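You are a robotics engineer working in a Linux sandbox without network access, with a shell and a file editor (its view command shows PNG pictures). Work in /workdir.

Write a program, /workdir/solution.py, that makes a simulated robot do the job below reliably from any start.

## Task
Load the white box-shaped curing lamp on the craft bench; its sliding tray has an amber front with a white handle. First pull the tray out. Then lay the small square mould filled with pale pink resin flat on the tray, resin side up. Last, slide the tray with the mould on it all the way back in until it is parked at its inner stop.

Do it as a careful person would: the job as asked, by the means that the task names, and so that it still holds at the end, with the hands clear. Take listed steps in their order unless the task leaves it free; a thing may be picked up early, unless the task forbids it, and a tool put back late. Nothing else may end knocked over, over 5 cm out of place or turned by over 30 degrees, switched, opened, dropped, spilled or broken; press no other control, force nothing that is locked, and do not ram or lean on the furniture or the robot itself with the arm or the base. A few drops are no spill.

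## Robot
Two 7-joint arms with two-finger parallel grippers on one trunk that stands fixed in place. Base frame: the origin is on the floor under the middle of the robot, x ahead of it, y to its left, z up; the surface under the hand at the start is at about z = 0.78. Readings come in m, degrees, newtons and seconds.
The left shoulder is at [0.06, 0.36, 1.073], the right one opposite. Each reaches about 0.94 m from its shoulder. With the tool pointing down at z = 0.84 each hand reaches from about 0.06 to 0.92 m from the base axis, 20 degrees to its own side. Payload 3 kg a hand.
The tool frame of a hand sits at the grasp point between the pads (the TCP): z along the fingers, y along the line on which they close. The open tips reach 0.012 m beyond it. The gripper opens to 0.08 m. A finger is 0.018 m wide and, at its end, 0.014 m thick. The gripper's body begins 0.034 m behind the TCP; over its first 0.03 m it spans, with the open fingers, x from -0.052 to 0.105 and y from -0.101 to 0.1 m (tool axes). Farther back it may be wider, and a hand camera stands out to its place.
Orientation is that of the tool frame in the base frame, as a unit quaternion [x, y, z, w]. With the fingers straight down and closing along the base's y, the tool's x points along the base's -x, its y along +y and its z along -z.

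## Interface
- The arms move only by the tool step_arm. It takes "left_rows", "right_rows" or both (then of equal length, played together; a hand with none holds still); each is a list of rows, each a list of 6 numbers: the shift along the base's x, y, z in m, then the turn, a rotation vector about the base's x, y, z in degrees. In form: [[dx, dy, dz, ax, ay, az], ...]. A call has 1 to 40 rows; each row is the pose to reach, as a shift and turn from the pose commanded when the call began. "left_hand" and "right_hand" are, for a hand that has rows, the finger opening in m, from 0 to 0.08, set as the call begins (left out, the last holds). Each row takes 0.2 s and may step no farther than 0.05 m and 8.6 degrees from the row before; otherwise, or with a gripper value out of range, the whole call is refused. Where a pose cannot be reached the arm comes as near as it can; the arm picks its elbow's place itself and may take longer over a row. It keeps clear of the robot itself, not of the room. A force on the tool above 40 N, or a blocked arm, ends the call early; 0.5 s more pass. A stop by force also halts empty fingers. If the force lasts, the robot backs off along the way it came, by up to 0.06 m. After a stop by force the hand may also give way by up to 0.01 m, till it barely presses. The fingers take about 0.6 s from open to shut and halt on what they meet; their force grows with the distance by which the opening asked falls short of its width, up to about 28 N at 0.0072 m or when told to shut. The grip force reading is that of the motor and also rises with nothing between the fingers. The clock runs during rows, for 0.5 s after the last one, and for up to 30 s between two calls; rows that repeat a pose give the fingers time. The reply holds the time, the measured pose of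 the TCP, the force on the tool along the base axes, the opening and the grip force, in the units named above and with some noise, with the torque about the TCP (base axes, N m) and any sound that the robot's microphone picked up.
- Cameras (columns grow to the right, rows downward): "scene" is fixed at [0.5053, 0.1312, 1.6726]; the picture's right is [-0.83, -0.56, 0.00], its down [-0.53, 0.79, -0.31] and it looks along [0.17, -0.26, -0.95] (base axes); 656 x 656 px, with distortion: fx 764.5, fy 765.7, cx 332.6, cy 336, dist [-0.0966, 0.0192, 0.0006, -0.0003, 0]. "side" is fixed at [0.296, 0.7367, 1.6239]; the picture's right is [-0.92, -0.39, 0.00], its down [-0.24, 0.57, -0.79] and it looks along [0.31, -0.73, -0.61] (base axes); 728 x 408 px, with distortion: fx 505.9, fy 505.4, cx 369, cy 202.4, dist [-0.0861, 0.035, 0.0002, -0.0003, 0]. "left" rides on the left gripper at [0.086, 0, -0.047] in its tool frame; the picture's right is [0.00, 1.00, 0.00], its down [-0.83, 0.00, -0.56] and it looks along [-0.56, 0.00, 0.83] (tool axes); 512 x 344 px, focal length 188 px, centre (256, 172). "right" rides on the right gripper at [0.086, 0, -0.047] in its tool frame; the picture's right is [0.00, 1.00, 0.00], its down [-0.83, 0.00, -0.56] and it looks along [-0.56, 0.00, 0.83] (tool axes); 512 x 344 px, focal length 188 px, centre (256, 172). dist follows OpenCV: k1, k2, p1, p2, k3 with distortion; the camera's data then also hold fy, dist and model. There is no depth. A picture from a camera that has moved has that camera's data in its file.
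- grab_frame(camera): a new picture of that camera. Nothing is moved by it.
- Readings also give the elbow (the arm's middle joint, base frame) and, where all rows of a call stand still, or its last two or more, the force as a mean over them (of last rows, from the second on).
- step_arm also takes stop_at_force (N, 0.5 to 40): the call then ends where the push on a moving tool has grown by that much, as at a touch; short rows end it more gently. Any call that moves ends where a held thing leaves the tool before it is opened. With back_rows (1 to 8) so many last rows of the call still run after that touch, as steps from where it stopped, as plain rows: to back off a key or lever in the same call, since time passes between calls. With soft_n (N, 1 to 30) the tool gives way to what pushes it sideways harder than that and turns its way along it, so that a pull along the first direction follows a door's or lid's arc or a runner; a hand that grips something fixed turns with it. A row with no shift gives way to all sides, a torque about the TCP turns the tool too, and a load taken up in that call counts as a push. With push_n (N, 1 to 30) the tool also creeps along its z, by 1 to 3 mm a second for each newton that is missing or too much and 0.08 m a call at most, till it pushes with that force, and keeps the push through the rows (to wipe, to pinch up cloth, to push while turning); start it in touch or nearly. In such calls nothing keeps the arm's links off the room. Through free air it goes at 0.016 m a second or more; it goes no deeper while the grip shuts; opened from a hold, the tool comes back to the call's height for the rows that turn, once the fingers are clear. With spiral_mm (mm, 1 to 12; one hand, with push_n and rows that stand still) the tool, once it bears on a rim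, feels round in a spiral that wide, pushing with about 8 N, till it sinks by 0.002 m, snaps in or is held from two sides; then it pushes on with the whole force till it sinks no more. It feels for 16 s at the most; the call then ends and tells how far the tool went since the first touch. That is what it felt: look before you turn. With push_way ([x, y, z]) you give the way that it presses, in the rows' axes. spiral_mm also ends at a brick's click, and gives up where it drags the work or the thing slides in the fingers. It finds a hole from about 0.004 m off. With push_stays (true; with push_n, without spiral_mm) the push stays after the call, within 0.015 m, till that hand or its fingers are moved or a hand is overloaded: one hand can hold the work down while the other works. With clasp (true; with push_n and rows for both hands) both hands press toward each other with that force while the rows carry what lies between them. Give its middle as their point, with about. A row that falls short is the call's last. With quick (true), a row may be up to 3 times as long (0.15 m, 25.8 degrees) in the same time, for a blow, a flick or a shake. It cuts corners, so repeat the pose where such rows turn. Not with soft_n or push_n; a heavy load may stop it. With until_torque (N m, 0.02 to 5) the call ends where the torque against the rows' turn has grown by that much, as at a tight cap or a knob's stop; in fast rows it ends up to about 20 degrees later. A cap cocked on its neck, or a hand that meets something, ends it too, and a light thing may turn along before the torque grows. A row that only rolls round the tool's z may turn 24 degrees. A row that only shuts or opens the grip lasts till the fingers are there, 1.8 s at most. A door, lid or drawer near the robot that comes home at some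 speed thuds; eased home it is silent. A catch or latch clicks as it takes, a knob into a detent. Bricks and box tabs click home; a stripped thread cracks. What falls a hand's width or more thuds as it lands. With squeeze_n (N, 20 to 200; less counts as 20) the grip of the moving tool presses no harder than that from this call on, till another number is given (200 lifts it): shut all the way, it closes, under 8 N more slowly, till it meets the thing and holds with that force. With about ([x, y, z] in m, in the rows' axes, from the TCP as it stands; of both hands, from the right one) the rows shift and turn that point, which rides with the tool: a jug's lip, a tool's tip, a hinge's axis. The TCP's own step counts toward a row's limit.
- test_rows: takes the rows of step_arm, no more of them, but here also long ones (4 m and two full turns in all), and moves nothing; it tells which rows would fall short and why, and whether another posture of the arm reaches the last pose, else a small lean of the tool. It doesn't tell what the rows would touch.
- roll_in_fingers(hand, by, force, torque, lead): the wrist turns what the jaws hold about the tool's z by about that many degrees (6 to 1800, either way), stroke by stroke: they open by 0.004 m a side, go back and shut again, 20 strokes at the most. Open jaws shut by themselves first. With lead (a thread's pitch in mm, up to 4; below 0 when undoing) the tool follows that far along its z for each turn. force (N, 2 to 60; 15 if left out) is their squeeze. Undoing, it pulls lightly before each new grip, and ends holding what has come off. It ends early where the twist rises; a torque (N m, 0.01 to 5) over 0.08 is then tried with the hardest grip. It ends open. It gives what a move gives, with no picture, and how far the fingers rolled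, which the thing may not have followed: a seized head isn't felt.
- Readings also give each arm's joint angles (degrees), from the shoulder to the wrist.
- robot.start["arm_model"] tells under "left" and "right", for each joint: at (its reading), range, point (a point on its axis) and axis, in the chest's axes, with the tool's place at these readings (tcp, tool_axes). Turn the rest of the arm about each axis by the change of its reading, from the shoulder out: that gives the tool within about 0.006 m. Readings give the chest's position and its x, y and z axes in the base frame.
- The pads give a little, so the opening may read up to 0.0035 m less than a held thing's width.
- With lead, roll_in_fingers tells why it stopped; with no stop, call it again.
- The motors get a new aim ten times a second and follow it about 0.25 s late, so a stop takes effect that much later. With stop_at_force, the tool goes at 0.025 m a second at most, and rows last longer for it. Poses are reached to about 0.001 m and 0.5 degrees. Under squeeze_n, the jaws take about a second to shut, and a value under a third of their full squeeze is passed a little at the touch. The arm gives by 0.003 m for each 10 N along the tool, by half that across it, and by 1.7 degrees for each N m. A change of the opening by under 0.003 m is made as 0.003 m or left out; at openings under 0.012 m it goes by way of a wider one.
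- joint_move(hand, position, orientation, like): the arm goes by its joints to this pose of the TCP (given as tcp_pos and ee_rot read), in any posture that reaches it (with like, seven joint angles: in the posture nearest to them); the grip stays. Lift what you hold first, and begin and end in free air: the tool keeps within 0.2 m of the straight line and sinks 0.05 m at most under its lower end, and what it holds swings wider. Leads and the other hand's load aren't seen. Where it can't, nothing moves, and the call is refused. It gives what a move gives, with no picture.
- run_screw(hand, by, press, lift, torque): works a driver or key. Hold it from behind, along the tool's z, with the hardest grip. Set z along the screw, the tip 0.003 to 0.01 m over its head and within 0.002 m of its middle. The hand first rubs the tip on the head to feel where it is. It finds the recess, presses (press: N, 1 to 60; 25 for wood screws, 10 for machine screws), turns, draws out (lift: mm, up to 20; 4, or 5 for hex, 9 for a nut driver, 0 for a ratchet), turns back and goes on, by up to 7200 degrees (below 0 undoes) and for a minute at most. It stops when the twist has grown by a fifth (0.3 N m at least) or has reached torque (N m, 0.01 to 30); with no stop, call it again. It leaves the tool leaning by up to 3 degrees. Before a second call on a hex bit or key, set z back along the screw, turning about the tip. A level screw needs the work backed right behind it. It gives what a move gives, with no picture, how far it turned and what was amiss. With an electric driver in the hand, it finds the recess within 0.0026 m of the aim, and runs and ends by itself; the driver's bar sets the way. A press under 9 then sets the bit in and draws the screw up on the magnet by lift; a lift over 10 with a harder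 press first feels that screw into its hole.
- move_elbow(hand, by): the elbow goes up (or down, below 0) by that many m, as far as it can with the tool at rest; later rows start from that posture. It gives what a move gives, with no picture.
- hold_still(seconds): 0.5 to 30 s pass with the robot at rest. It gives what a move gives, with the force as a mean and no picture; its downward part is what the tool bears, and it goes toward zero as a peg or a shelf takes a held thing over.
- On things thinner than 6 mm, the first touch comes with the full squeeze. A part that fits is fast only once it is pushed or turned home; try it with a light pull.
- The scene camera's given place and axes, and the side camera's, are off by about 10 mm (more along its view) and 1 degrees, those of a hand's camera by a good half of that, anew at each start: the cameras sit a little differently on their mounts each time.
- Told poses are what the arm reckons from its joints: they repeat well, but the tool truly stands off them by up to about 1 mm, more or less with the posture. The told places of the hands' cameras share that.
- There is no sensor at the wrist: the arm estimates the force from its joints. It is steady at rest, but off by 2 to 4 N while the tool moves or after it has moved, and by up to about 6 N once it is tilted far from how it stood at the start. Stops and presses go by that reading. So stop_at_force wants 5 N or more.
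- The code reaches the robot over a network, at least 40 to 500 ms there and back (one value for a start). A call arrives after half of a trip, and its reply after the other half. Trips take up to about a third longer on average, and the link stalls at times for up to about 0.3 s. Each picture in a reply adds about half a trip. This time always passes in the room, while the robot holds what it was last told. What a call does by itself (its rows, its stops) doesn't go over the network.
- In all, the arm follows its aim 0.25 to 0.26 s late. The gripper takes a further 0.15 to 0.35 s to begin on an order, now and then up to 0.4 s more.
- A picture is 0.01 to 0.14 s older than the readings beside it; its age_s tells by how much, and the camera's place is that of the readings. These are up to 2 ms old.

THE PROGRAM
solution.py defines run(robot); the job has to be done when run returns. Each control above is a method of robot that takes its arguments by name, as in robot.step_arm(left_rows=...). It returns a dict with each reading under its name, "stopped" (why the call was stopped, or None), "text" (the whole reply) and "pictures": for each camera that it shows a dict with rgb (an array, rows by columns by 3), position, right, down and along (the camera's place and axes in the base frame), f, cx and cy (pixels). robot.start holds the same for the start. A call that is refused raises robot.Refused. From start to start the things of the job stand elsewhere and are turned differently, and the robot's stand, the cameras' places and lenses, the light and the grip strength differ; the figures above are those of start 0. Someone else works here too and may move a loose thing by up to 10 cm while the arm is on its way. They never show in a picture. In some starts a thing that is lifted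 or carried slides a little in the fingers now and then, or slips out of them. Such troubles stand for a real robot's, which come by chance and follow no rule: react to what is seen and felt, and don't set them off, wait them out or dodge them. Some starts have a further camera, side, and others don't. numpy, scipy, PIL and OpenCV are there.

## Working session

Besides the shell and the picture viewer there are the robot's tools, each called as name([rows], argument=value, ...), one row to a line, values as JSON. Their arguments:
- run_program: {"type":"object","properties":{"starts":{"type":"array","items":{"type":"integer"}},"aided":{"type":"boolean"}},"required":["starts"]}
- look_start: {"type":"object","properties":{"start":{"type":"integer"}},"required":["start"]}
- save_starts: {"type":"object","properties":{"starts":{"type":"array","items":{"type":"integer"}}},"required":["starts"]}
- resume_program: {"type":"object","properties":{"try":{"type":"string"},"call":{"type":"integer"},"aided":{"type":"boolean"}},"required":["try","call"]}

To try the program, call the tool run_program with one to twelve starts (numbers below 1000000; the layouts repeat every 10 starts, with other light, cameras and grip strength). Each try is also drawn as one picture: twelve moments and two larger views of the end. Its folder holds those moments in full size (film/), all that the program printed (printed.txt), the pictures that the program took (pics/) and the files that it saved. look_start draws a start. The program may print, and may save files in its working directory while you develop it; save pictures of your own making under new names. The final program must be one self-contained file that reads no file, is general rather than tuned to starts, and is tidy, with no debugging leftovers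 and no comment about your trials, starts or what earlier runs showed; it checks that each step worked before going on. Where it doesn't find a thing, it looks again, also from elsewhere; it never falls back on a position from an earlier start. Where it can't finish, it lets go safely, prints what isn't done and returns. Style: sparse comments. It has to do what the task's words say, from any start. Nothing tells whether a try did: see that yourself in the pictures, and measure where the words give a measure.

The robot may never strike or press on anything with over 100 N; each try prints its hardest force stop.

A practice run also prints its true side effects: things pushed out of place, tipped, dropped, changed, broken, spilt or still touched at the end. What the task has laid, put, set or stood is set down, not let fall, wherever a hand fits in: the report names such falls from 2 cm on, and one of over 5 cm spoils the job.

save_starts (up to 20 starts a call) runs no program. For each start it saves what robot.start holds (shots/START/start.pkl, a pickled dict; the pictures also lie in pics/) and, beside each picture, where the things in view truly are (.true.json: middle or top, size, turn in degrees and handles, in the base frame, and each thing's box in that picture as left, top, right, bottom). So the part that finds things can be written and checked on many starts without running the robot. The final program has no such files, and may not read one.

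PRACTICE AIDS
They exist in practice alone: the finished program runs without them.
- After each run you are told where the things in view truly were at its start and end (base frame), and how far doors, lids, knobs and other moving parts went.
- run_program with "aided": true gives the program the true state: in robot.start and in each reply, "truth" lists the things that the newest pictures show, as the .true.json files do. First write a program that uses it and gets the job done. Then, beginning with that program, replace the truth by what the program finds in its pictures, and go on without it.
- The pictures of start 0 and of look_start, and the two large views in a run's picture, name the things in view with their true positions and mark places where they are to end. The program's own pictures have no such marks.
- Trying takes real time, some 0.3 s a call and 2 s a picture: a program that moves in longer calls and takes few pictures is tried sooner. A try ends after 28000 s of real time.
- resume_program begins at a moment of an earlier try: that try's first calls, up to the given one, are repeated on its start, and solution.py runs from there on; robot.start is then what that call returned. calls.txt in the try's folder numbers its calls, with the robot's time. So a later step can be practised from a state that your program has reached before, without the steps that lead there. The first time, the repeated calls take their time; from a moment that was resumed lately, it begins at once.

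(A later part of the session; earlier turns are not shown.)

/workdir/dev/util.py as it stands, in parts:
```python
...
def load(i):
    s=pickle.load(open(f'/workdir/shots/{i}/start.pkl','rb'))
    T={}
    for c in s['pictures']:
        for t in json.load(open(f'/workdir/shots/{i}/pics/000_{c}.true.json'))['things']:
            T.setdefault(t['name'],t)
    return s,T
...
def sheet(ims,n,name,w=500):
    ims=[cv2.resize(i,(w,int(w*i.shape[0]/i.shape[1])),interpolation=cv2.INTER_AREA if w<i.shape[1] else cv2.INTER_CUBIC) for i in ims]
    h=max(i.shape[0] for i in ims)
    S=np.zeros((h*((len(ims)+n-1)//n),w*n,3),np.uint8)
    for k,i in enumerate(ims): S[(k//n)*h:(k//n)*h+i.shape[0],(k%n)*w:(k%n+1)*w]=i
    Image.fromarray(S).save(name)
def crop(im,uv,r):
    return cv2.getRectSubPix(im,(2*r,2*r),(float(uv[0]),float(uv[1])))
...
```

View /tmp/a.png

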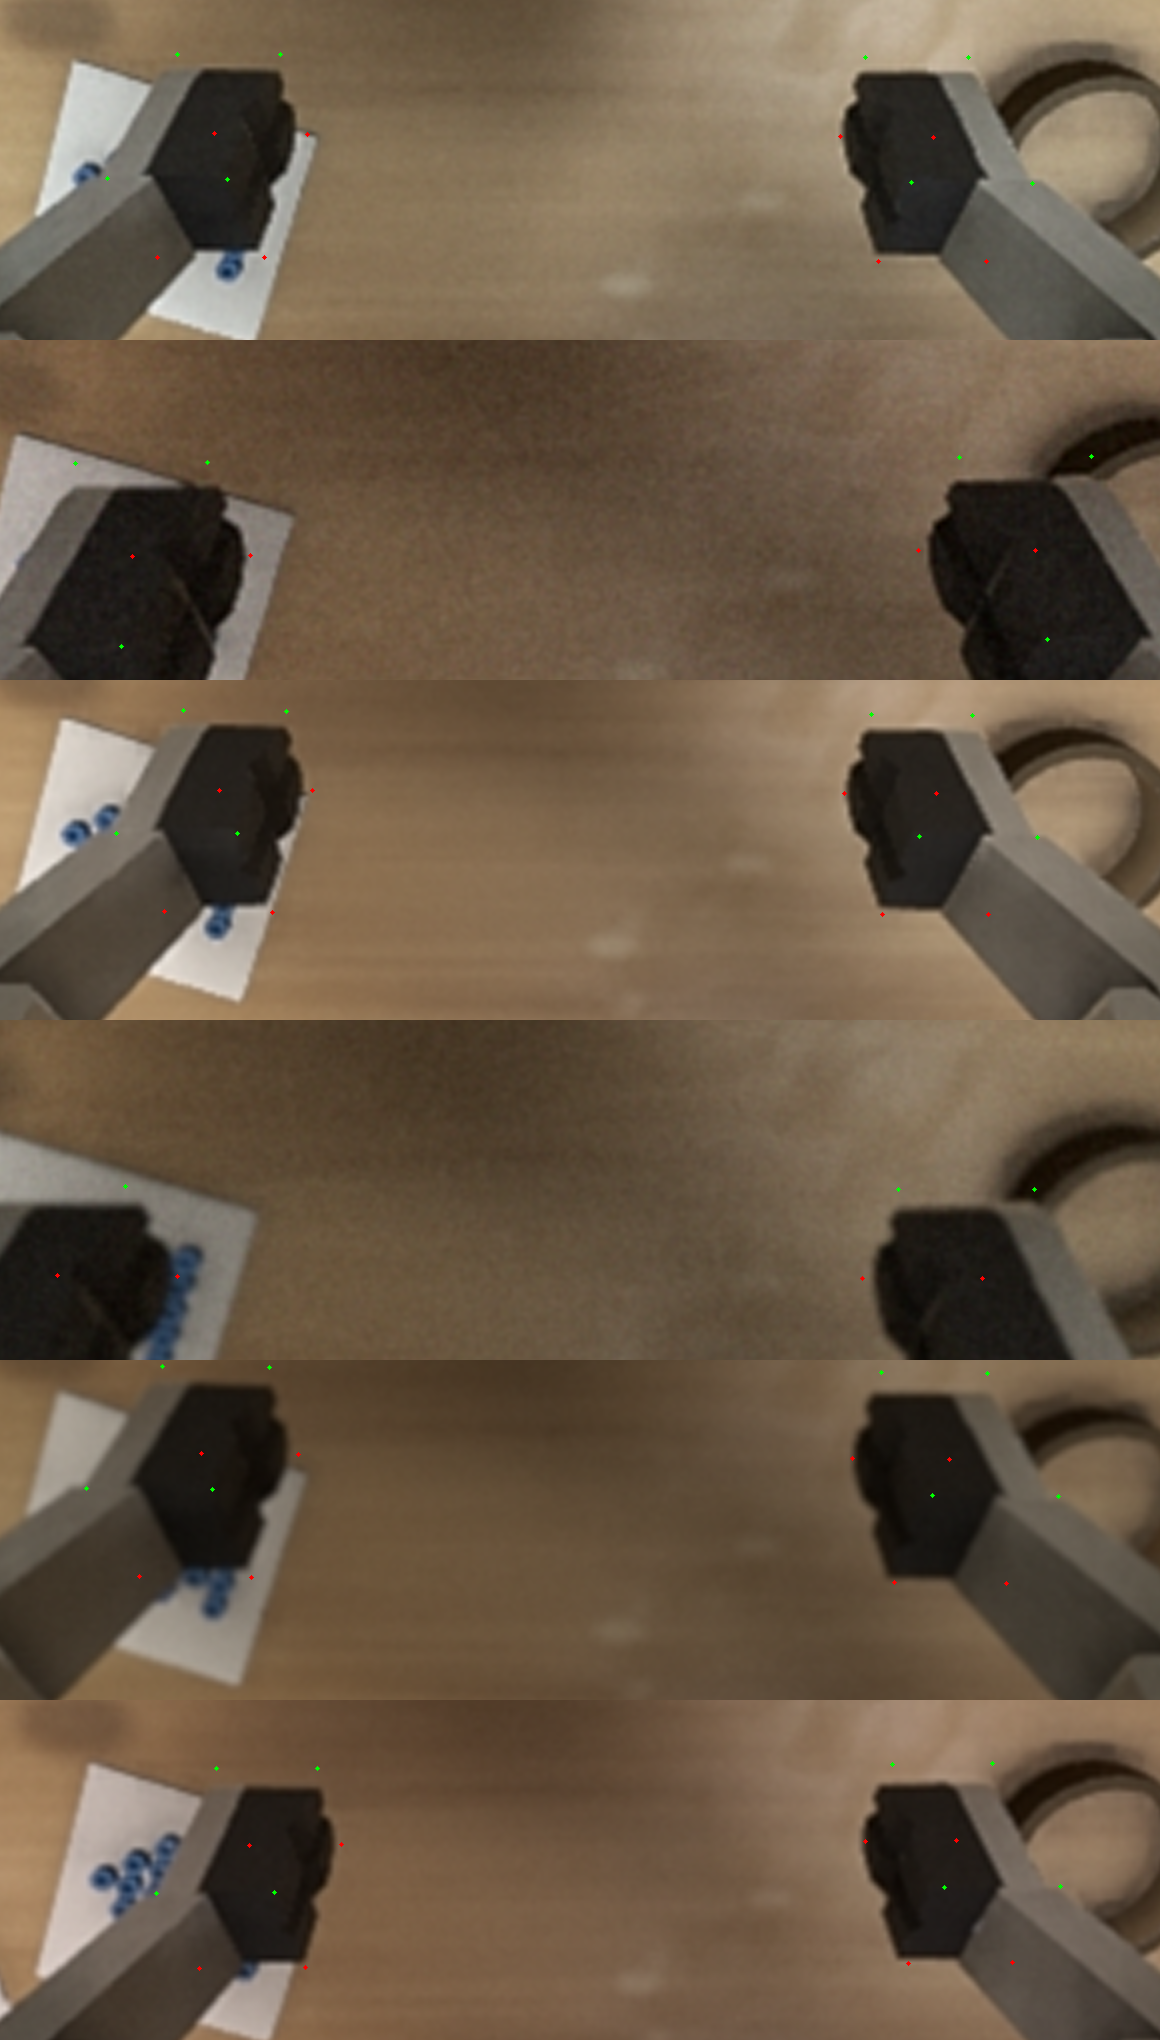

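```bash
cd /workdir/dev; cat > part1.py <<'E'
"""Load the curing lamp: pull its tray out, lay the resin mould on it, slide the tray home."""
from collections import namedtuple

import cv2
import numpy as np
from scipy.spatial.transform import Rotation as Rot

# Lamp frame: origin on the bench under the middle of the front face, x into the lamp, z up.
BENCH = 0.78
LAMP_TOP = 0.083
BUTTON = np.array([0.035, -0.045])
HANDLE = np.array([-0.029, 0.0, 0.03])
TRAVEL = 0.115
BED_Z = 0.009
MOULD_Z = 0.011

# What is known is one vector: the hand camera's mounting error (shift, turn), the lamp's
# pose (x, y, z, yaw), how far the tray is out, and the mould's pose.
MOUNT, LAMP, OPENING, MOULD = slice(0, 6), slice(6, 10), 10, slice(11, 15)

CHANNELS = {
    'dark': (-0.33, -0.34, -0.33),
    'light': (0.33, 0.34, 0.33),
    'pink': (1.0, -1.3, 0.3),
    'pale': (-0.6, 0.0, 1.0),
    'amber': (0.0, -0.3, -0.7),
}


def place(points, pose):
    c, s = np.cos(pose[3]), np.sin(pose[3])
    return np.asarray(points) @ np.array([[c, s, 0], [-s, c, 0], [0, 0, 1]]) + pose[:3]


def unplace(points, pose):
    c, s = np.cos(pose[3]), np.sin(pose[3])
    return (np.asarray(points) - pose[:3]) @ np.array([[c, -s, 0], [s, c, 0], [0, 0, 1]])


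def block(lo, hi, radius=0.0):
    """Points that span a box with rounded edges."""
    lo, hi = np.array(lo) + radius, np.array(hi) - radius
    corners = lo + np.array(list(np.ndindex(2, 2, 2))) * (hi - lo)
    if not radius:
        return corners
    k = np.arange(80) + 0.5
    z, turn = 1 - k / 40, k * np.pi * (3 - np.sqrt(5))
    ball = np.c_[np.sqrt(1 - z * z) * np.cos(turn), np.sqrt(1 - z * z) * np.sin(turn), z]
    return (corners[:, None] + radius * np.r_[ball, np.eye(3), -np.eye(3)]).reshape(-1, 3)


def ring(radius, count=24):
    turn = np.arange(count) * 2 * np.pi / count
    return radius * np.c_[np.cos(turn), np.sin(turn)]


def drum(centre, radius, *heights):
    return np.concatenate([np.c_[centre + ring(radius), np.full(24, z)] for z in heights])


# A part is a convex body that is higher in its colour channel than what surrounds it.
Part = namedtuple('Part', 'carrier points channel shortest keep', defaults=(0.0, None))


def pair(part):
    return [part, part._replace(points=part.points * [1, -1, 1])]


def hood_side(p):
    return (abs(p[:, 1]) > 0.07) & (p[:, 0] > 0.012) & (p[:, 0] < 0.1)


def post_side(p):
    return (abs(p[:, 1]) > 0.085) & (p[:, 0] < 0.01) & (p[:, 2] > 0.006) & (p[:, 2] < 0.052)


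def upper_half(p):
    return p[:, 2] > 0.025


BODY = [
    Part('lamp', block([0.0251, -0.0047, 0.0827], [0.0446, 0.0446, 0.0827]), 'dark', 0.005),
    Part('lamp', drum(BUTTON, 0.0107, 0.0827, 0.0865), 'pink'),
    Part('lamp', block([0, -0.09, 0.062], [0.15, 0.09, 0.0805], 0.0075), 'pale', 0.02, hood_side),
    *pair(Part('lamp', block([0.0006, 0.07, 0], [0.05, 0.0896, 0.058], 0.002), 'pale', 0.02, post_side)),
]
GRIP = [
    Part('tray', block([-0.034, -0.021, 0.025], [-0.024, 0.021, 0.035], 0.005), 'pale', 0.02),
    *pair(Part('tray', block([-0.025, 0.02, 0.025], [-0.003, 0.03, 0.035], 0.005), 'pale', 0.008)),
]
TRAY = GRIP + [
    Part('tray', block([-0.0068, -0.0733, 0.008], [-0.0033, 0.0733, 0.057], 0.0015), 'amber', 0.01, upper_half),
]
PADS = pair(Part('hand', block([-0.008, 0.04, -0.005], [0.008, 0.0505, 0.0105]), 'dark', 0.004))
SHELL = Part('mould', block([-0.025, -0.025, 0], [0.025, 0.025, MOULD_Z], 0.002), 'pale', 0.02)
RESIN = Part('mould', drum(np.zeros(2), 0.019, MOULD_Z), 'pink')

Edges = namedtuple('Edges', 'part points pixels normals')


def sample(image, pixels):
    at = np.asarray(pixels, np.float32)
    return cv2.remap(image, at[..., 0], at[..., 1], cv2.INTER_LINEAR, borderMode=cv2.BORDER_REPLICATE)


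def behind(points, eye, lo, hi):
    """Which points a box hides from the eye."""
    ray = eye - points
    ray[abs(ray) < 1e-9] = 1e-9
    a, b = (lo - points) / ray, (hi - points) / ray
    near, far = np.minimum(a, b).max(-1), np.maximum(a, b).min(-1)
    return (far > np.maximum(near, 0)) & (near < 1)


class View:
    """A picture and its camera; that of the working hand also knows where the fingers are."""

    def __init__(self, picture, hand=None):
        self.picture = picture
        self.rgb = np.asarray(picture['rgb'], np.float32)[..., :3].copy()
        self.origin = np.array(picture['position'], float)
        self.axes = np.array([picture['right'], picture['down'], picture['along']], float)
        self.on_hand = hand is not None
        if hand is not None:
            self.tcp, self.tool, self.gap = hand.pos, hand.rot.as_matrix(), hand.gap
        self.channels = {}

    def channel(self, name):
        if name not in self.channels:
            self.channels[name] = cv2.GaussianBlur(self.rgb @ np.float32(CHANNELS[name]), (0, 0), 0.7)
        return self.channels[name]

    def eye(self, state):
        return self.origin + state[:3] @ self.axes * self.on_hand

    def camera_axes(self, state):
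        return self.axes.T @ cv2.Rodrigues(state[3:6] * self.on_hand)[0]

    def project(self, points, state):
        q = (points - self.eye(state)) @ self.camera_axes(state)
        depth = np.maximum(q[..., 2], 1e-3)
        x, y = q[..., 0] / depth, q[..., 1] / depth
        p = self.picture
        if p.get('dist') is not None:
            k1, k2, p1, p2, k3 = p['dist']
            r = np.minimum(x * x + y * y, 1.5)
            gain = 1 + r * (k1 + r * (k2 + r * k3))
            x, y = (x * gain + 2 * p1 * x * y + p2 * (r + 2 * x * x),
                    y * gain + 2 * p2 * x * y + p1 * (r + 2 * y * y))
        return np.stack([p['f'] * x + p['cx'], p.get('fy', p['f']) * y + p['cy']], -1)

    def shows(self, points, state, past_fingers=True):
        pixels = self.project(points, state)
        height, width = self.rgb.shape[:2]
        seen = ((pixels > 3) & (pixels < [width - 4, height - 4])).all(-1)
        if self.on_hand and past_fingers:
            local, eye = (points - self.tcp) @ self.tool, (self.eye(state) - self.tcp) @ self.tool
            half = self.gap / 2
            for flip in ([1, 1, 1], [1, -1, 1]):
                for lo, hi in (([-0.01, half - 0.001, -0.008], [0.01, half + 0.016, 0.012]),
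                               ([-0.011, half + 0.008, -0.05], [0.011, 0.1, -0.005]),
                               ([-0.05, 0.0, -0.1], [0.028, 0.1, -0.035])):
                    seen &= ~behind(local * flip, eye * flip, lo, hi)
        return seen

    def world(self, carrier, points, state):
        if carrier == 'hand':
            return self.tcp + points @ self.tool.T
        if carrier == 'mould':
            return place(points, state[MOULD])
        return place(points - [state[OPENING] * (carrier == 'tray'), 0, 0], state[LAMP])

    def outline(self, part, state):
        """Points on the part's visible silhouette, with its outward normals in the picture."""
        pixels = self.project(self.world(part.carrier, part.points, state), state)
        hull = cv2.convexHull(pixels.astype(np.float32), returnPoints=False).ravel()
        middle = pixels[hull].mean(0)
        points, normals = [np.zeros((0, 3))], [np.zeros((0, 2))]
        for a, b in zip(hull, np.roll(hull, -1)):
            span, run = part.points[b] - part.points[a], pixels[b] - pixels[a]
            length = np.hypot(*run)
            if length < 0.5 or np.linalg.norm(span) < part.shortest:
                continue
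            count = int(np.clip(length // 4, 1, 24))
            t = 0.5 + ((np.arange(count) + 0.5) / count - 0.5) * max(0.0, 1 - 4 / length)
            normal = np.array([run[1], -run[0]]) / length
            points.append(part.points[a] + t[:, None] * span)
            normals.append(np.tile(normal * np.sign(normal @ (pixels[a] - middle)), (count, 1)))
        points, normals = np.concatenate(points), np.concatenate(normals)
        world = self.world(part.carrier, points, state)
        seen = self.shows(world, state, part.carrier != 'hand')
        if part.keep:
            seen &= part.keep(points)
        if part.carrier != 'hand' and state[LAMP].any():
            local, eye = unplace(world, state[LAMP]), unplace(self.eye(state), state[LAMP])
            out = state[OPENING]
            if part.points[:, 2].max() < 0.07:
                seen &= ~behind(local, eye, [0, -0.088, 0.062], [0.15, 0.088, 0.082])
            if part.channel != 'amber':
                seen &= ~behind(local, eye, [-0.008 - out, -0.074, 0.006], [-0.002 - out, 0.074, 0.058])
        return Edges(part, points[seen], self.project(world[seen], state), normals[seen])

    def outlines(self, parts, state):
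        return [e for e in (self.outline(part, state) for part in parts) if len(e.points)]

    def snap(self, edges, reach):
        """The strongest fitting step in the picture near each outline point."""
        t = np.arange(-reach - 1, reach + 1.01, 0.5)
        profile = sample(self.channel(edges.part.channel),
                         edges.pixels[:, None] + t[:, None] * edges.normals[:, None])
        step, t = profile[:, :-4] - profile[:, 4:], t[2:-2]
        peak = (step[:, 1:-1] >= step[:, :-2]) & (step[:, 1:-1] >= step[:, 2:])
        merit = peak * step[:, 1:-1] * np.exp(-0.5 * (t[1:-1] / reach) ** 2)
        k, row = merit.argmax(1) + 1, np.arange(len(step))
        a, b, c = step[row, k - 1], step[row, k], step[row, k + 1]
        offset = t[k] + 0.25 * np.clip((a - c) / np.minimum(a - 2 * b + c, -1e-6), -1, 1)
        return offset, merit.max(1) > 3

    def support(self, parts, state):
        """How many outline points lie on an edge of the picture, and how many were looked at."""
        hits = total = 0
        for edges in self.outlines(parts, state):
            offset, found = self.snap(edges, 4)
            hits += int((found & (abs(offset) < 1.5)).sum())
            total += len(found)
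        return hits, total

    def confirms(self, parts, state, share=0.6, least=12):
        hits, total = self.support(parts, state)
        return hits >= max(least, share * total)

    def best_shift(self, parts, state, shifts, width=2.0):
        """Which of the shifts lays the parts' outlines best on the picture."""
        score = np.zeros(len(shifts))
        for edges in self.outlines(parts, state):
            world = self.world(edges.part.carrier, edges.points, state)
            pixels = self.project(world + shifts[:, None], state)
            image = self.channel(edges.part.channel)
            step = sample(image, pixels - width * edges.normals) - sample(image, pixels + width * edges.normals)
            score += np.tanh(step / 30).sum(1)
        return int(score.argmax())

    def plan(self, state, lo, hi, z, cell):
        """Log colours of the level at height z as a map (rows along x), and where they are seen."""
        x, y = np.meshgrid(np.arange(lo[0], hi[0], cell), np.arange(lo[1], hi[1], cell), indexing='ij')
        points = np.stack([x, y, np.full_like(x, z)], -1)
        colours = sample(cv2.GaussianBlur(self.rgb, (0, 0), 0.8), self.project(points, state))
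        return np.log(colours + 8), self.shows(points, state)


def spread(mount=0.0, lamp=0.0, opening=0.0, mould=0.0):
    sigma = np.zeros(15)
    sigma[MOUNT], sigma[LAMP], sigma[OPENING], sigma[MOULD] = mount, lamp, opening, mould
    return sigma


def fit(views, parts, state, sigma, reaches=(8, 5, 3, 2), prior=None):
    """Adjusts the entries of the state that have a spread, till the outlines lie on the edges."""
    prior = state if prior is None else prior
    state, free = state.copy(), np.flatnonzero(sigma)
    for reach in reaches:
        matches = []
        for view in views:
            for edges in view.outlines(parts, state):
                offset, found = view.snap(edges, reach)
                target = edges.pixels + offset[:, None] * edges.normals
                matches.append((view, edges.part.carrier, edges.points[found], target[found], edges.normals[found]))
        if not matches:
            break

        def misses(s):
            return np.concatenate([((view.project(view.world(carrier, points, s), s) - target) * normals).sum(1)
                                   for view, carrier, points, target, normals in matches])

        miss = misses(state)
        slope = np.stack([(misses(state + 1e-5 * np.eye(15)[k]) - miss) / 1e-5 for k in free], 1)
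        stiffness, change = sigma[free] ** -2.0, np.zeros(len(free))
        for scale in (1.0, 0.5, 0.3, 0.3, 0.3):
            weighted = slope.T / (1 + ((miss + slope @ change) / (scale * reach)) ** 2)
            change = -np.linalg.solve(weighted @ slope + np.diag(stiffness),
                                      weighted @ miss + stiffness * (state - prior)[free])
        state[free] += change
    return state


def luma(colours):
    return colours.mean(-1)


def paleness(colours):
    return colours[..., 2] - colours[..., 0]


def pinkness(colours):
    return colours[..., 0] - 1.5 * colours[..., 1] + 0.5 * colours[..., 2]


def peaks(image, seen, small, large, count):
    """The cells where a blob of about this size stands out most."""
    blob = cv2.GaussianBlur(image, (0, 0), small) - cv2.GaussianBlur(image, (0, 0), large)
    cells = np.argwhere(seen & (blob >= cv2.dilate(blob, np.ones((7, 7), np.uint8))))
    return cells[np.argsort(-blob[tuple(cells.T)])[:count]]


def probe(colours, cells, offsets, yaws, cell):
    """Colours at a pattern of offsets, by candidate, yaw and offset."""
    c, s = np.cos(yaws)[:, None], np.sin(yaws)[:, None]
    x, y = np.asarray(offsets).T / cell
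    at = cells[:, None, None, ::-1] + np.stack([s * x + c * y, c * x - s * y], -1)
    return sample(colours, at.reshape(len(cells), -1, 2)).reshape(*at.shape[:3], 3)


def spot_lamp(view, state, bench):
    """The lamp's rough pose, from the pink button and the black display on its plain white top."""
    lo, cell = np.array([0.15, -0.8]), 0.0025
    colours, seen = view.plan(state, lo, [1.25, 0.8], bench + LAMP_TOP, cell)
    cells = peaks(pinkness(colours), seen, 2.0, 6.0, 80)
    if not len(cells):
        return -1.0, None
    yaws = np.radians(np.arange(-180, 180, 2.5))

    def at(points):
        return probe(colours, cells, np.array(points) - BUTTON, yaws, cell)

    top = at([(x, y) for x in (0.014, 0.056) for y in np.linspace(-0.06, 0.06, 7)]
             + [(0.035, y) for y in (-0.068, -0.02, 0.062)])
    white = np.median(top, 2)
    display = at([(0.031, y) for y in (0.006, 0.02, 0.034)])
    button = at(BUTTON + ring(0.006, 8))
    dark = luma(white) - luma(display).max(-1)
    pink = np.median(pinkness(button), -1) - pinkness(white)
    plain = abs(top - white[:, :, None]).max((-1, -2))
    score = np.min([dark / 0.6, pink / 0.15, 2 - plain / 0.4, 2 - abs(paleness(white)) / 0.4], 0) + 0.05 * dark
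    k, j = np.unravel_index(score.argmax(), score.shape)
    near = np.cos(yaws - yaws[j]) > 0.9
    good = near & (score[k] > score[k, j] - 0.2)
    pose = np.r_[lo + cells[k] * cell, bench, np.angle(np.exp(1j * yaws[good]).sum())]
    pose[:3] = place(np.r_[-BUTTON, 0], pose)
    return score[k, j], pose


def spot_moulds(view, state, lo=(0.15, -0.7), hi=(1.0, 0.7)):
    """Rough poses of pale squares of the mould's size with a pinkish middle, the likeliest first."""
    bench, cell = state[LAMP][2], 0.002
    colours, seen = view.plan(state, lo, hi, bench + MOULD_Z, cell)
    cells = peaks(paleness(colours), seen, 8.0, 20.0, 40)
    if not len(cells):
        return []
    around = np.array(list(np.ndindex(7, 7))) - 3
    cells = (cells[:, None] + around).reshape(-1, 2)
    yaws = np.radians(np.arange(-45, 45, 6))

    def sides(distance, spots):
        pattern = [np.array([distance, t]) @ [[c, s], [-s, c]]
                   for c, s in ((1, 0), (0, 1), (-1, 0), (0, -1)) for t in spots]
        return probe(colours, cells, pattern, yaws, cell).reshape(len(cells), len(yaws), 4, len(spots), 3)

    rim, outside = sides(0.021, (-0.02, -0.01, 0.01, 0.02)), sides(0.034, (-0.016, 0.0, 0.016))
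    disc = probe(colours, cells, np.r_[ring(0.0145, 12), ring(0.006, 4)], yaws[:1], cell)
    shell = np.median(rim.reshape(len(cells), len(yaws), -1, 3), 2)
    steps = np.sort(paleness(rim).min(-1) - paleness(outside).mean(-1), -1)
    stands_out = (steps[..., 0] + 2 * steps[..., 1] + steps[..., 2]) / 4
    pink = np.median(pinkness(disc), -1) - pinkness(shell)
    odd = np.maximum(luma(shell) - luma(disc).min(-1) - 0.2, 0) + np.maximum(pink - 0.3, 0)
    odd += np.maximum(abs(paleness(shell) + 0.05) - 0.3, 0)
    odd += np.maximum(abs(paleness(disc).mean(-1) - paleness(shell)) - 0.15, 0)
    score = np.minimum(stands_out, 0.5) / 0.3 + np.clip(pink, -0.05, 0.08) / 0.1 - odd / 0.2
    found = []
    for k in np.argsort(-score.max(1)):
        pose = np.r_[lo + cells[k] * cell, bench, yaws[score[k].argmax()]]
        if score[k].max() < 0.2:
            break
        if all(np.hypot(*(pose - other)[:2]) > 0.04 for _, other in found):
            found.append((score[k].max(), pose))
    return found
E
cat > t1.py <<'E'
from util import *
from part1 import *
import time
for i in range(20):
    s,T=load(i);H=np.array(T['curing tray']['handles'][0]) if 'curing tray' in T else np.full(3,np.nan);m=T['filled resin mould']
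    line=f'{i:2d} '
    for c in('scene','side','left','right'):
        if c not in s['pictures']: line+=' '*40+'|';continue
        v=View(s['pictures'][c]);st=np.zeros(15);st[8]=.78
        sc,p=spot_lamp(v,st,.78)
        e=np.linalg.norm(place(HANDLE,p)-H)*1000
        line+=f' {sc:4.1f} {e:4.0f} {np.degrees(p[3]):4.0f} M'
        f=spot_moulds(v,st)
        good=[(a,q) for a,q in f if np.hypot(*(q[:2]-m['centre'][:2]))<.045];bad=[a for a,q in f if np.hypot(*(q[:2]-m['centre'][:2]))>=.045]
        line+=(f' {good[0][0]:4.1f} {1000*np.hypot(*(good[0][1][:2]-m["centre"][:2])):3.0f} {(np.degrees(good[0][1][3])-m["yaw"]+45)%90-45:3.0f}' if good else '   - '+' '*8)+f' bad {max(bad+[0]):4.1f} |'
    print(line)
E
time python3 t1.py
```

```text
 0   1.7   12   -2 M  2.0  11  -1 bad  0.5 |  1.9   22    0 M  1.7  22  -1 bad  0.6 |  0.6  560  129 M  2.1   2  -1 bad  0.6 |  0.7  345   25 M  2.0  12   5 bad  0.7 |
 1   1.8   18    0 M  1.8  24   1 bad  0.8 |  1.6    4    0 M  1.9   0   1 bad  0.6 |  0.7  391  -95 M  1.9  14   1 bad  0.7 |  0.7  183 -138 M  2.1   7   1 bad  0.5 |
 2   1.7   15    0 M  1.9  17   2 bad  0.6 |  1.7    4    0 M  1.6  10  -4 bad  0.5 |  0.6  575  130 M  2.0   6   2 bad  0.8 |  1.6   16    0 M  2.0   4  -4 bad  0.9 |
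 3   1.9    7   -2 M  1.9   9  -1 bad  0.6 |  1.9   24    1 M  1.9   3  -1 bad  0.5 |  0.8  365  -45 M  1.7   4  -1 bad  0.7 |  0.7  212    0 M  2.1  17  -1 bad  0.8 |
 4   1.9    7    0 M  1.8  14  -3 bad  0.5 |  1.9    7    0 M  1.8   3  -3 bad  0.6 |  0.6  286    1 M  2.1   5  -3 bad  0.6 |  0.8  211  150 M  2.1   8   3 bad  0.4 |
 5   1.9   13    0 M  1.8  11  -1 bad  0.6 |  1.9    7   -1 M  1.9   5  -1 bad  0.4 |  1.0   17    1 M  2.0  11  -1 bad  0.6 |  0.7  275  142 M  2.1   4  -1 bad  0.4 |
 6   1.8   20    0 M  1.8  21   0 bad  0.8 |  1.9   37    1 M  1.3  27   0 bad  0.6 |  0.7  620   88 M  1.7  10   6 bad  0.6 |  0.6  566 -128 M  2.0   3   0 bad  0.4 |
 7   1.9   25   -1 M  1.7  16   1 bad  1.2 |  1.8   12    1 M  1.8  10   7 bad  0.8 |  0.7  158 -150 M  2.0   4   1 bad  0.7 |  0.6  308  -14 M  2.2   7   1 bad  0.6 |
 8   1.9   21    0 M  1.9  12   0 bad  0.5 |  1.9    8    0 M  1.8   5   0 bad  0.5 |  0.6  341  115 M  2.1   2   0 bad  0.6 |  0.7  690  123 M  2.1   6   0 bad  0.5 |
 9   1.9   13    0 M  2.0  18  -2 bad  0.7 |  1.8    7    1 M  1.4   9   4 bad  0.6 |  0.7  278  -80 M  2.0   7  -2 bad  0.5 |  0.8  510  -80 M  2.0   7  -2 bad  0.8 |
10   1.9    6    0 M  1.7   5  -1 bad  0.4 |  1.9    2   -1 M  1.3   7  -1 bad  0.6 |  0.7   86  -80 M  2.0  10  -1 bad  0.7 |  0.7   41   25 M  2.1   8  -1 bad  0.5 |
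11   1.9    0    0 M  1.8   0   1 bad  0.7 |  1.8   12    1 M  0.7  12 -23 bad  0.6 |  1.0   16    1 M  1.9  14  -5 bad  0.6 |  0.6  265  -10 M  2.0   9   1 bad  0.7 |
12   1.9   25    2 M  1.9  24   2 bad  0.3 |  1.9   14    1 M  1.2  13  14 bad  1.0 |  0.6  100   91 M  2.0  12   2 bad  0.5 |  0.7    7    2 M  2.1   7   2 bad  0.9 |
13   1.7    0    0 M  1.8   2  -1 bad  0.5 |  1.3   18    0 M  1.6   5  -1 bad  0.7 |  0.6  329  -21 M  2.0   9  -1 bad  0.6 |  0.6  222    1 M  1.1   9  -7 bad  0.6 |
14   1.9   37   -1 M  1.8  35  -3 bad  0.5 |  1.9    6    1 M  1.6   9  -3 bad  0.6 |  0.6  382  -89 M   -          bad  0.6 |  0.6  281  161 M   -          bad  0.6 |
15   1.9    0    0 M  1.8   6  -1 bad  0.7 |  2.0   21    0 M  1.9  20   5 bad  0.4 |  0.6  381  -48 M  1.8   5   5 bad  0.5 |  0.7  665  123 M  1.9  15  -1 bad  0.4 |
16   1.8    4    1 M  1.5   3   0 bad  0.7 |  1.7   11    0 M  2.0  10   0 bad  0.4 |  0.6  498  -88 M  2.0  11   0 bad  0.6 |  0.6  204 -175 M  2.1   6   0 bad  0.6 |
17   1.7   13    0 M  1.8   5   1 bad  0.6 |  1.9   18    1 M  1.7  20   1 bad  0.7 |  0.7   87   92 M  2.2   1   1 bad  0.8 |  0.6  671  128 M  2.1   5   1 bad  0.7 |
18   1.9   32    0 M  1.7  30   0 bad  0.5 |  1.4   12    1 M   -          bad  1.1 |  0.8  372  -48 M  2.1   1   0 bad  0.5 |  0.7  276  135 M  2.2   8   0 bad  0.6 |
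19   1.9   11    2 M  0.9  14   4 bad  0.5 |  1.9   19    1 M  1.9  12  -2 bad  0.6 |  0.6  573  126 M  2.0  16  -2 bad  0.5 |  0.7  701   84 M  2.1   4   4 bad  0.6 |
real	0m11.036s
user	0m9.909s
sys	0m1.768s
```

```bash
cd /workdir/dev; cat >> util.py <<'E'
class FakeHand:
    def __init__(s,st,side='right'):
        from scipy.spatial.transform import Rotation as Rot
        s.pos=np.array(st[side+'_tcp_pos']);s.rot=Rot.from_quat(st[side+'_ee_rot']);s.gap=st[side+'_finger_gap']
def overlay(v,parts,st,z=2):
    im=cv2.resize(v.picture['rgb'],None,fx=z,fy=z,interpolation=cv2.INTER_CUBIC)
    for e in v.outlines(parts,st):
        off,f=v.snap(e,4);ok=f&(abs(off)<1.5)
        for p,k in zip(e.pixels,ok): cv2.circle(im,tuple(np.round((p*z+(z-1)/2)*8).astype(int)),9,(0,255,0) if k else (255,0,0),-1,cv2.LINE_AA,3)
    return im
E
cat > t2.py <<'E'
from util import *
from part1 import *
from scipy.optimize import least_squares
M=np.load('mounts.npy')
names=['004_start0','004_start1']+[f'005_start{i}' for i in range(2,13)]
data=[]
for n,m in zip(names,M):
    S=pickle.load(open(f'/workdir/runs/{n}/shots.pkl','rb'))
    st=np.zeros(15);st[:6]=m
    data+=[(View(s['pic'],FakeHand(s['state'])),st) for s in S[:5]]
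x=np.array([-.008,.04,-.005,.008,.0505,.0105])
def pads(x): return pair(Part('hand',block(x[:3],x[3:]),'dark',0.004))
for R in (5,3,2,2):
    P=pads(x);mt=[]
    for v,st in data:
        for sg,p in zip((1,-1),P):
            e=v.outline(p,st);off,f=v.snap(e,R)
            t=((e.points*[1,sg,1])-x[:3])/(x[3:]-x[:3])
            mt.append((v,st,sg,t[f],(e.pixels+off[:,None]*e.normals)[f],e.normals[f]))
    x0=x.copy()
    def r(x): return np.r_[np.concatenate([((v.project(v.world('hand',(x[:3]+t*(x[3:]-x[:3]))*[1,sg,1],st),st)-w)*n).sum(1) for v,st,sg,t,w,n in mt]),(x-x0)*3000]
    o=least_squares(r,x,loss='cauchy',f_scale=R/4,x_scale=1e-3);x=o.x;print(x*1000,np.median(abs(o.fun)))
sheet([overlay(v,pads(x),st,4)[215*4:330*4,90*4:420*4] for v,st in data[3:30:10]],1,'/tmp/a.png',1200)
# mould
for n,m in zip(names[:2],M):
    S=pickle.load(open(f'/workdir/runs/{n}/shots.pkl','rb'))
    for s in S:
        if s['tag'] in('mould','msurvey','astride','placed','held') and s['cam']=='right':
            t=s['truth']['filled resin mould'];st=np.zeros(15);st[:6]=m;st[MOULD]=np.r_[t['centre'][:2],t['foot_top_z'][0],np.radians(t['yaw'])]
            v=View(s['pic'],FakeHand(s['state']))
            f=fit([v],[SHELL],st,spread(mould=[.01,.01,0,.2]))
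            print(s['tag'],((f-st)[MOULD]*[1e3,1e3,1e3,57.3]).round(1),v.support([SHELL],f),v.support([SHELL._replace(channel='light')],f),v.support([RESIN],f),[np.median(v.snap(e,3)[0]).round(1) for e in v.outlines([SHELL,RESIN],f)])
E
time python3 t2.py
```

```text
[-11.0857  41.0407  -4.127    6.1144  50.8452  11.8503] 1.0278203523159524
[-11.5345  41.2119  -3.9982   5.8297  50.9961  12.0127] 0.8597820968280512
[-11.6766  41.2676  -3.9706   5.7714  51.0139  11.9982] 0.6078070902381207
[-11.7286  41.3031  -3.9554   5.752   51.0231  12.0075] 0.6044696493711205
msurvey [0.1 0.4 0.  0. ] (28, 28) (28, 28) (23, 24) [np.float64(-0.4), np.float64(0.2)]
mould [0.1 0.2 0.  0.1] (45, 45) (45, 45) (24, 24) [np.float64(-0.5), np.float64(0.1)]
mould [0.1 0.1 0.  0.1] (63, 63) (63, 63) (23, 24) [np.float64(-0.6), np.float64(0.0)]
mould [ 0.8 -0.2  0.  -0.4] (47, 62) (46, 62) (14, 24) [np.float64(-0.7), np.float64(-0.5)]
astride [-0.1 -0.1  0.   0.9] (58, 74) (48, 74) (16, 48) [np.float64(-0.8), np.float64(-0.1)]
held [ 0.2 -1.6  0.  -1.6] (34, 49) (27, 49) (8, 48) [np.float64(-0.8), np.float64(-0.6)]
placed [ 0.7 -0.4  0.   0.4] (23, 50) (24, 50) (19, 24) [np.float64(-0.2), np.float64(0.2)]
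placed [-0.6 -0.3  0.   0.5] (30, 44) (30, 44) (24, 24) [np.float64(-0.5), np.float64(0.0)]
placed [-0.7 -0.1  0.   0.1] (34, 45) (34, 45) (24, 24) [np.float64(-0.3), np.float64(-0.1)]
msurvey [-1.1 -0.8  0.   0. ] (27, 27) (27, 27) (23, 24) [np.float64(-0.8), np.float64(0.0)]
mould [ 0.3 -1.   0.  -0.4] (52, 52) (52, 52) (24, 24) [np.float64(-0.5), np.float64(0.0)]
mould [-0.2 -0.8  0.  -0.2] (72, 72) (69, 72) (38, 38) [np.float64(-0.8), np.float64(0.1)]
mould [-2.8  2.3  0.   0.6] (46, 64) (46, 64) (4, 28) [np.float64(-0.2), np.float64(-2.2)]
astride [-2.9  2.6  0.  -0.5] (49, 76) (49, 76) (1, 42) [np.float64(-0.6), np.float64(-2.4)]
held [-4.   1.5  0.  -0.3] (29, 52) (27, 52) (0, 42) [np.float64(-0.0), np.float64(-1.1)]
placed [ 3.3 -0.9  0.  -1.3] (15, 53) (15, 53) (0, 24) [np.float64(-0.1), np.float64(1.2)]
placed [-0.6 -0.3  0.  -0.5] (34, 47) (33, 47) (24, 24) [np.float64(-0.4), np.float64(0.1)]
placed [-1.5 -0.4  0.  -0.2] (36, 48) (36, 48) (19, 24) [np.float64(-0.2), np.float64(-0.2)]
real	0m2.657s
user	0m3.379s
sys	0m0.355s
```

View /tmp/a.png

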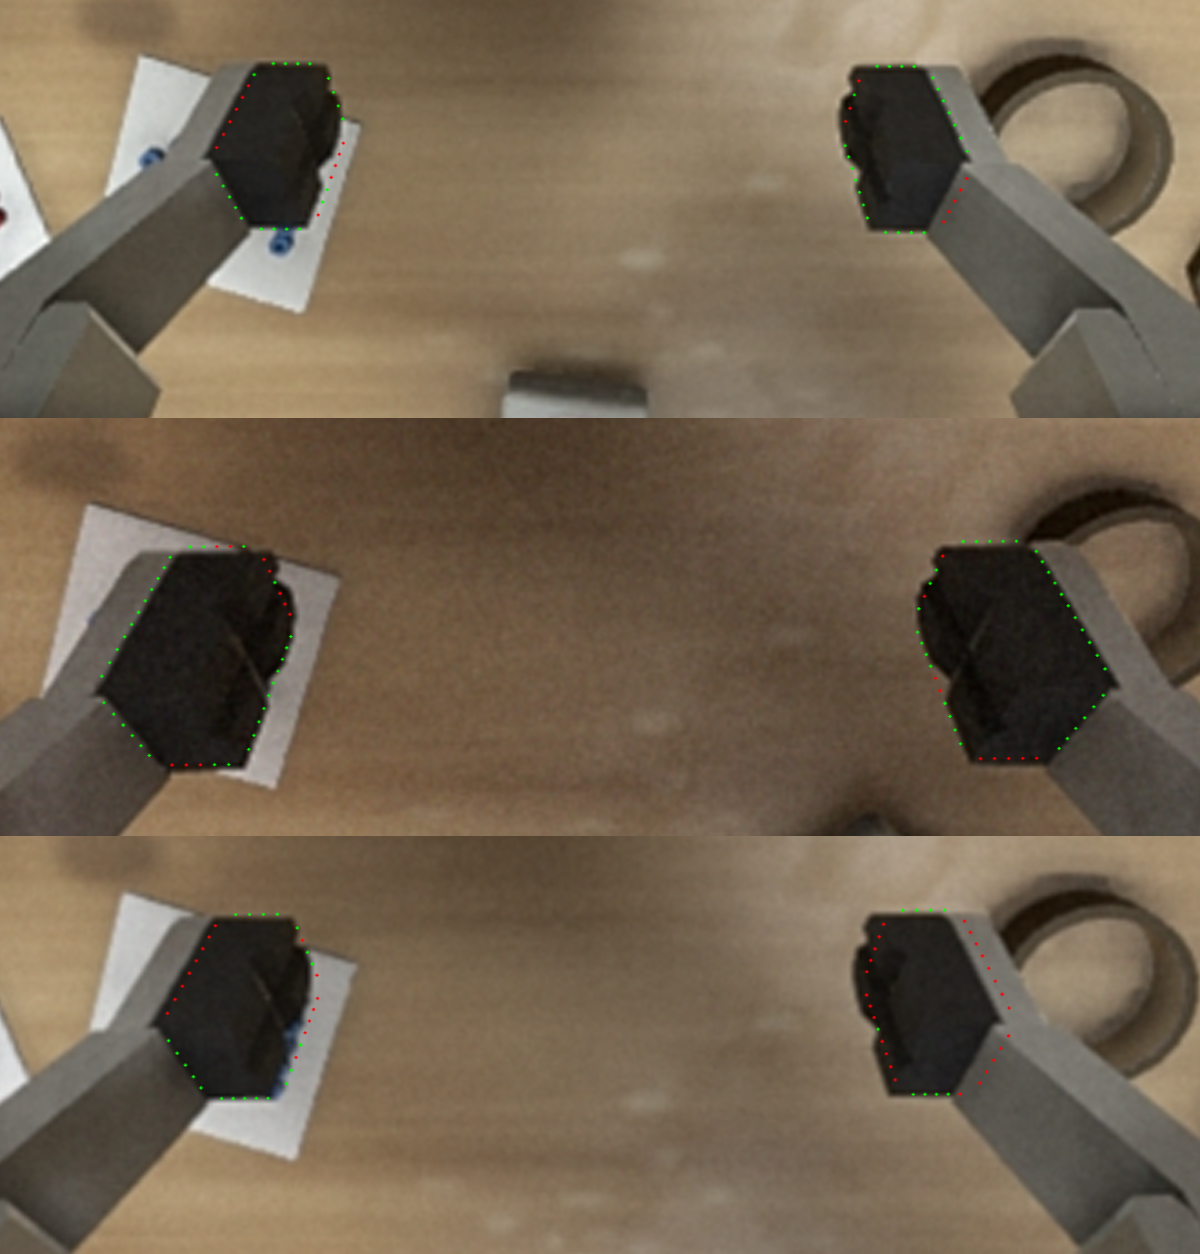

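```bash
cd /workdir/dev; cat > t2.py <<'E'
from util import *
from part1 import *
M=np.load('mounts.npy')
names=['004_start0','004_start1']+[f'005_start{i}' for i in range(2,13)]
ims=[]
for n,m in zip(names[:2],M):
    S=pickle.load(open(f'/workdir/runs/{n}/shots.pkl','rb'))
    for s in [S[i] for i in (15,16,17,20,27,28)]:
            t=s['truth']['filled resin mould'];st=np.zeros(15);st[:6]=m;st[MOULD]=np.r_[t['centre'][:2],t['foot_top_z'][0],np.radians(t['yaw'])]
            v=View(s['pic'],FakeHand(s['state']))
            im=overlay(v,[SHELL,RESIN],st,3);ims.append(crop(im,v.project(st[MOULD][:3],st)*3,190))
sheet(ims,4,'/tmp/a.png',380)
E
time python3 t2.py
```

```text
real	0m1.167s
user	0m1.309s
sys	0m0.064s
```

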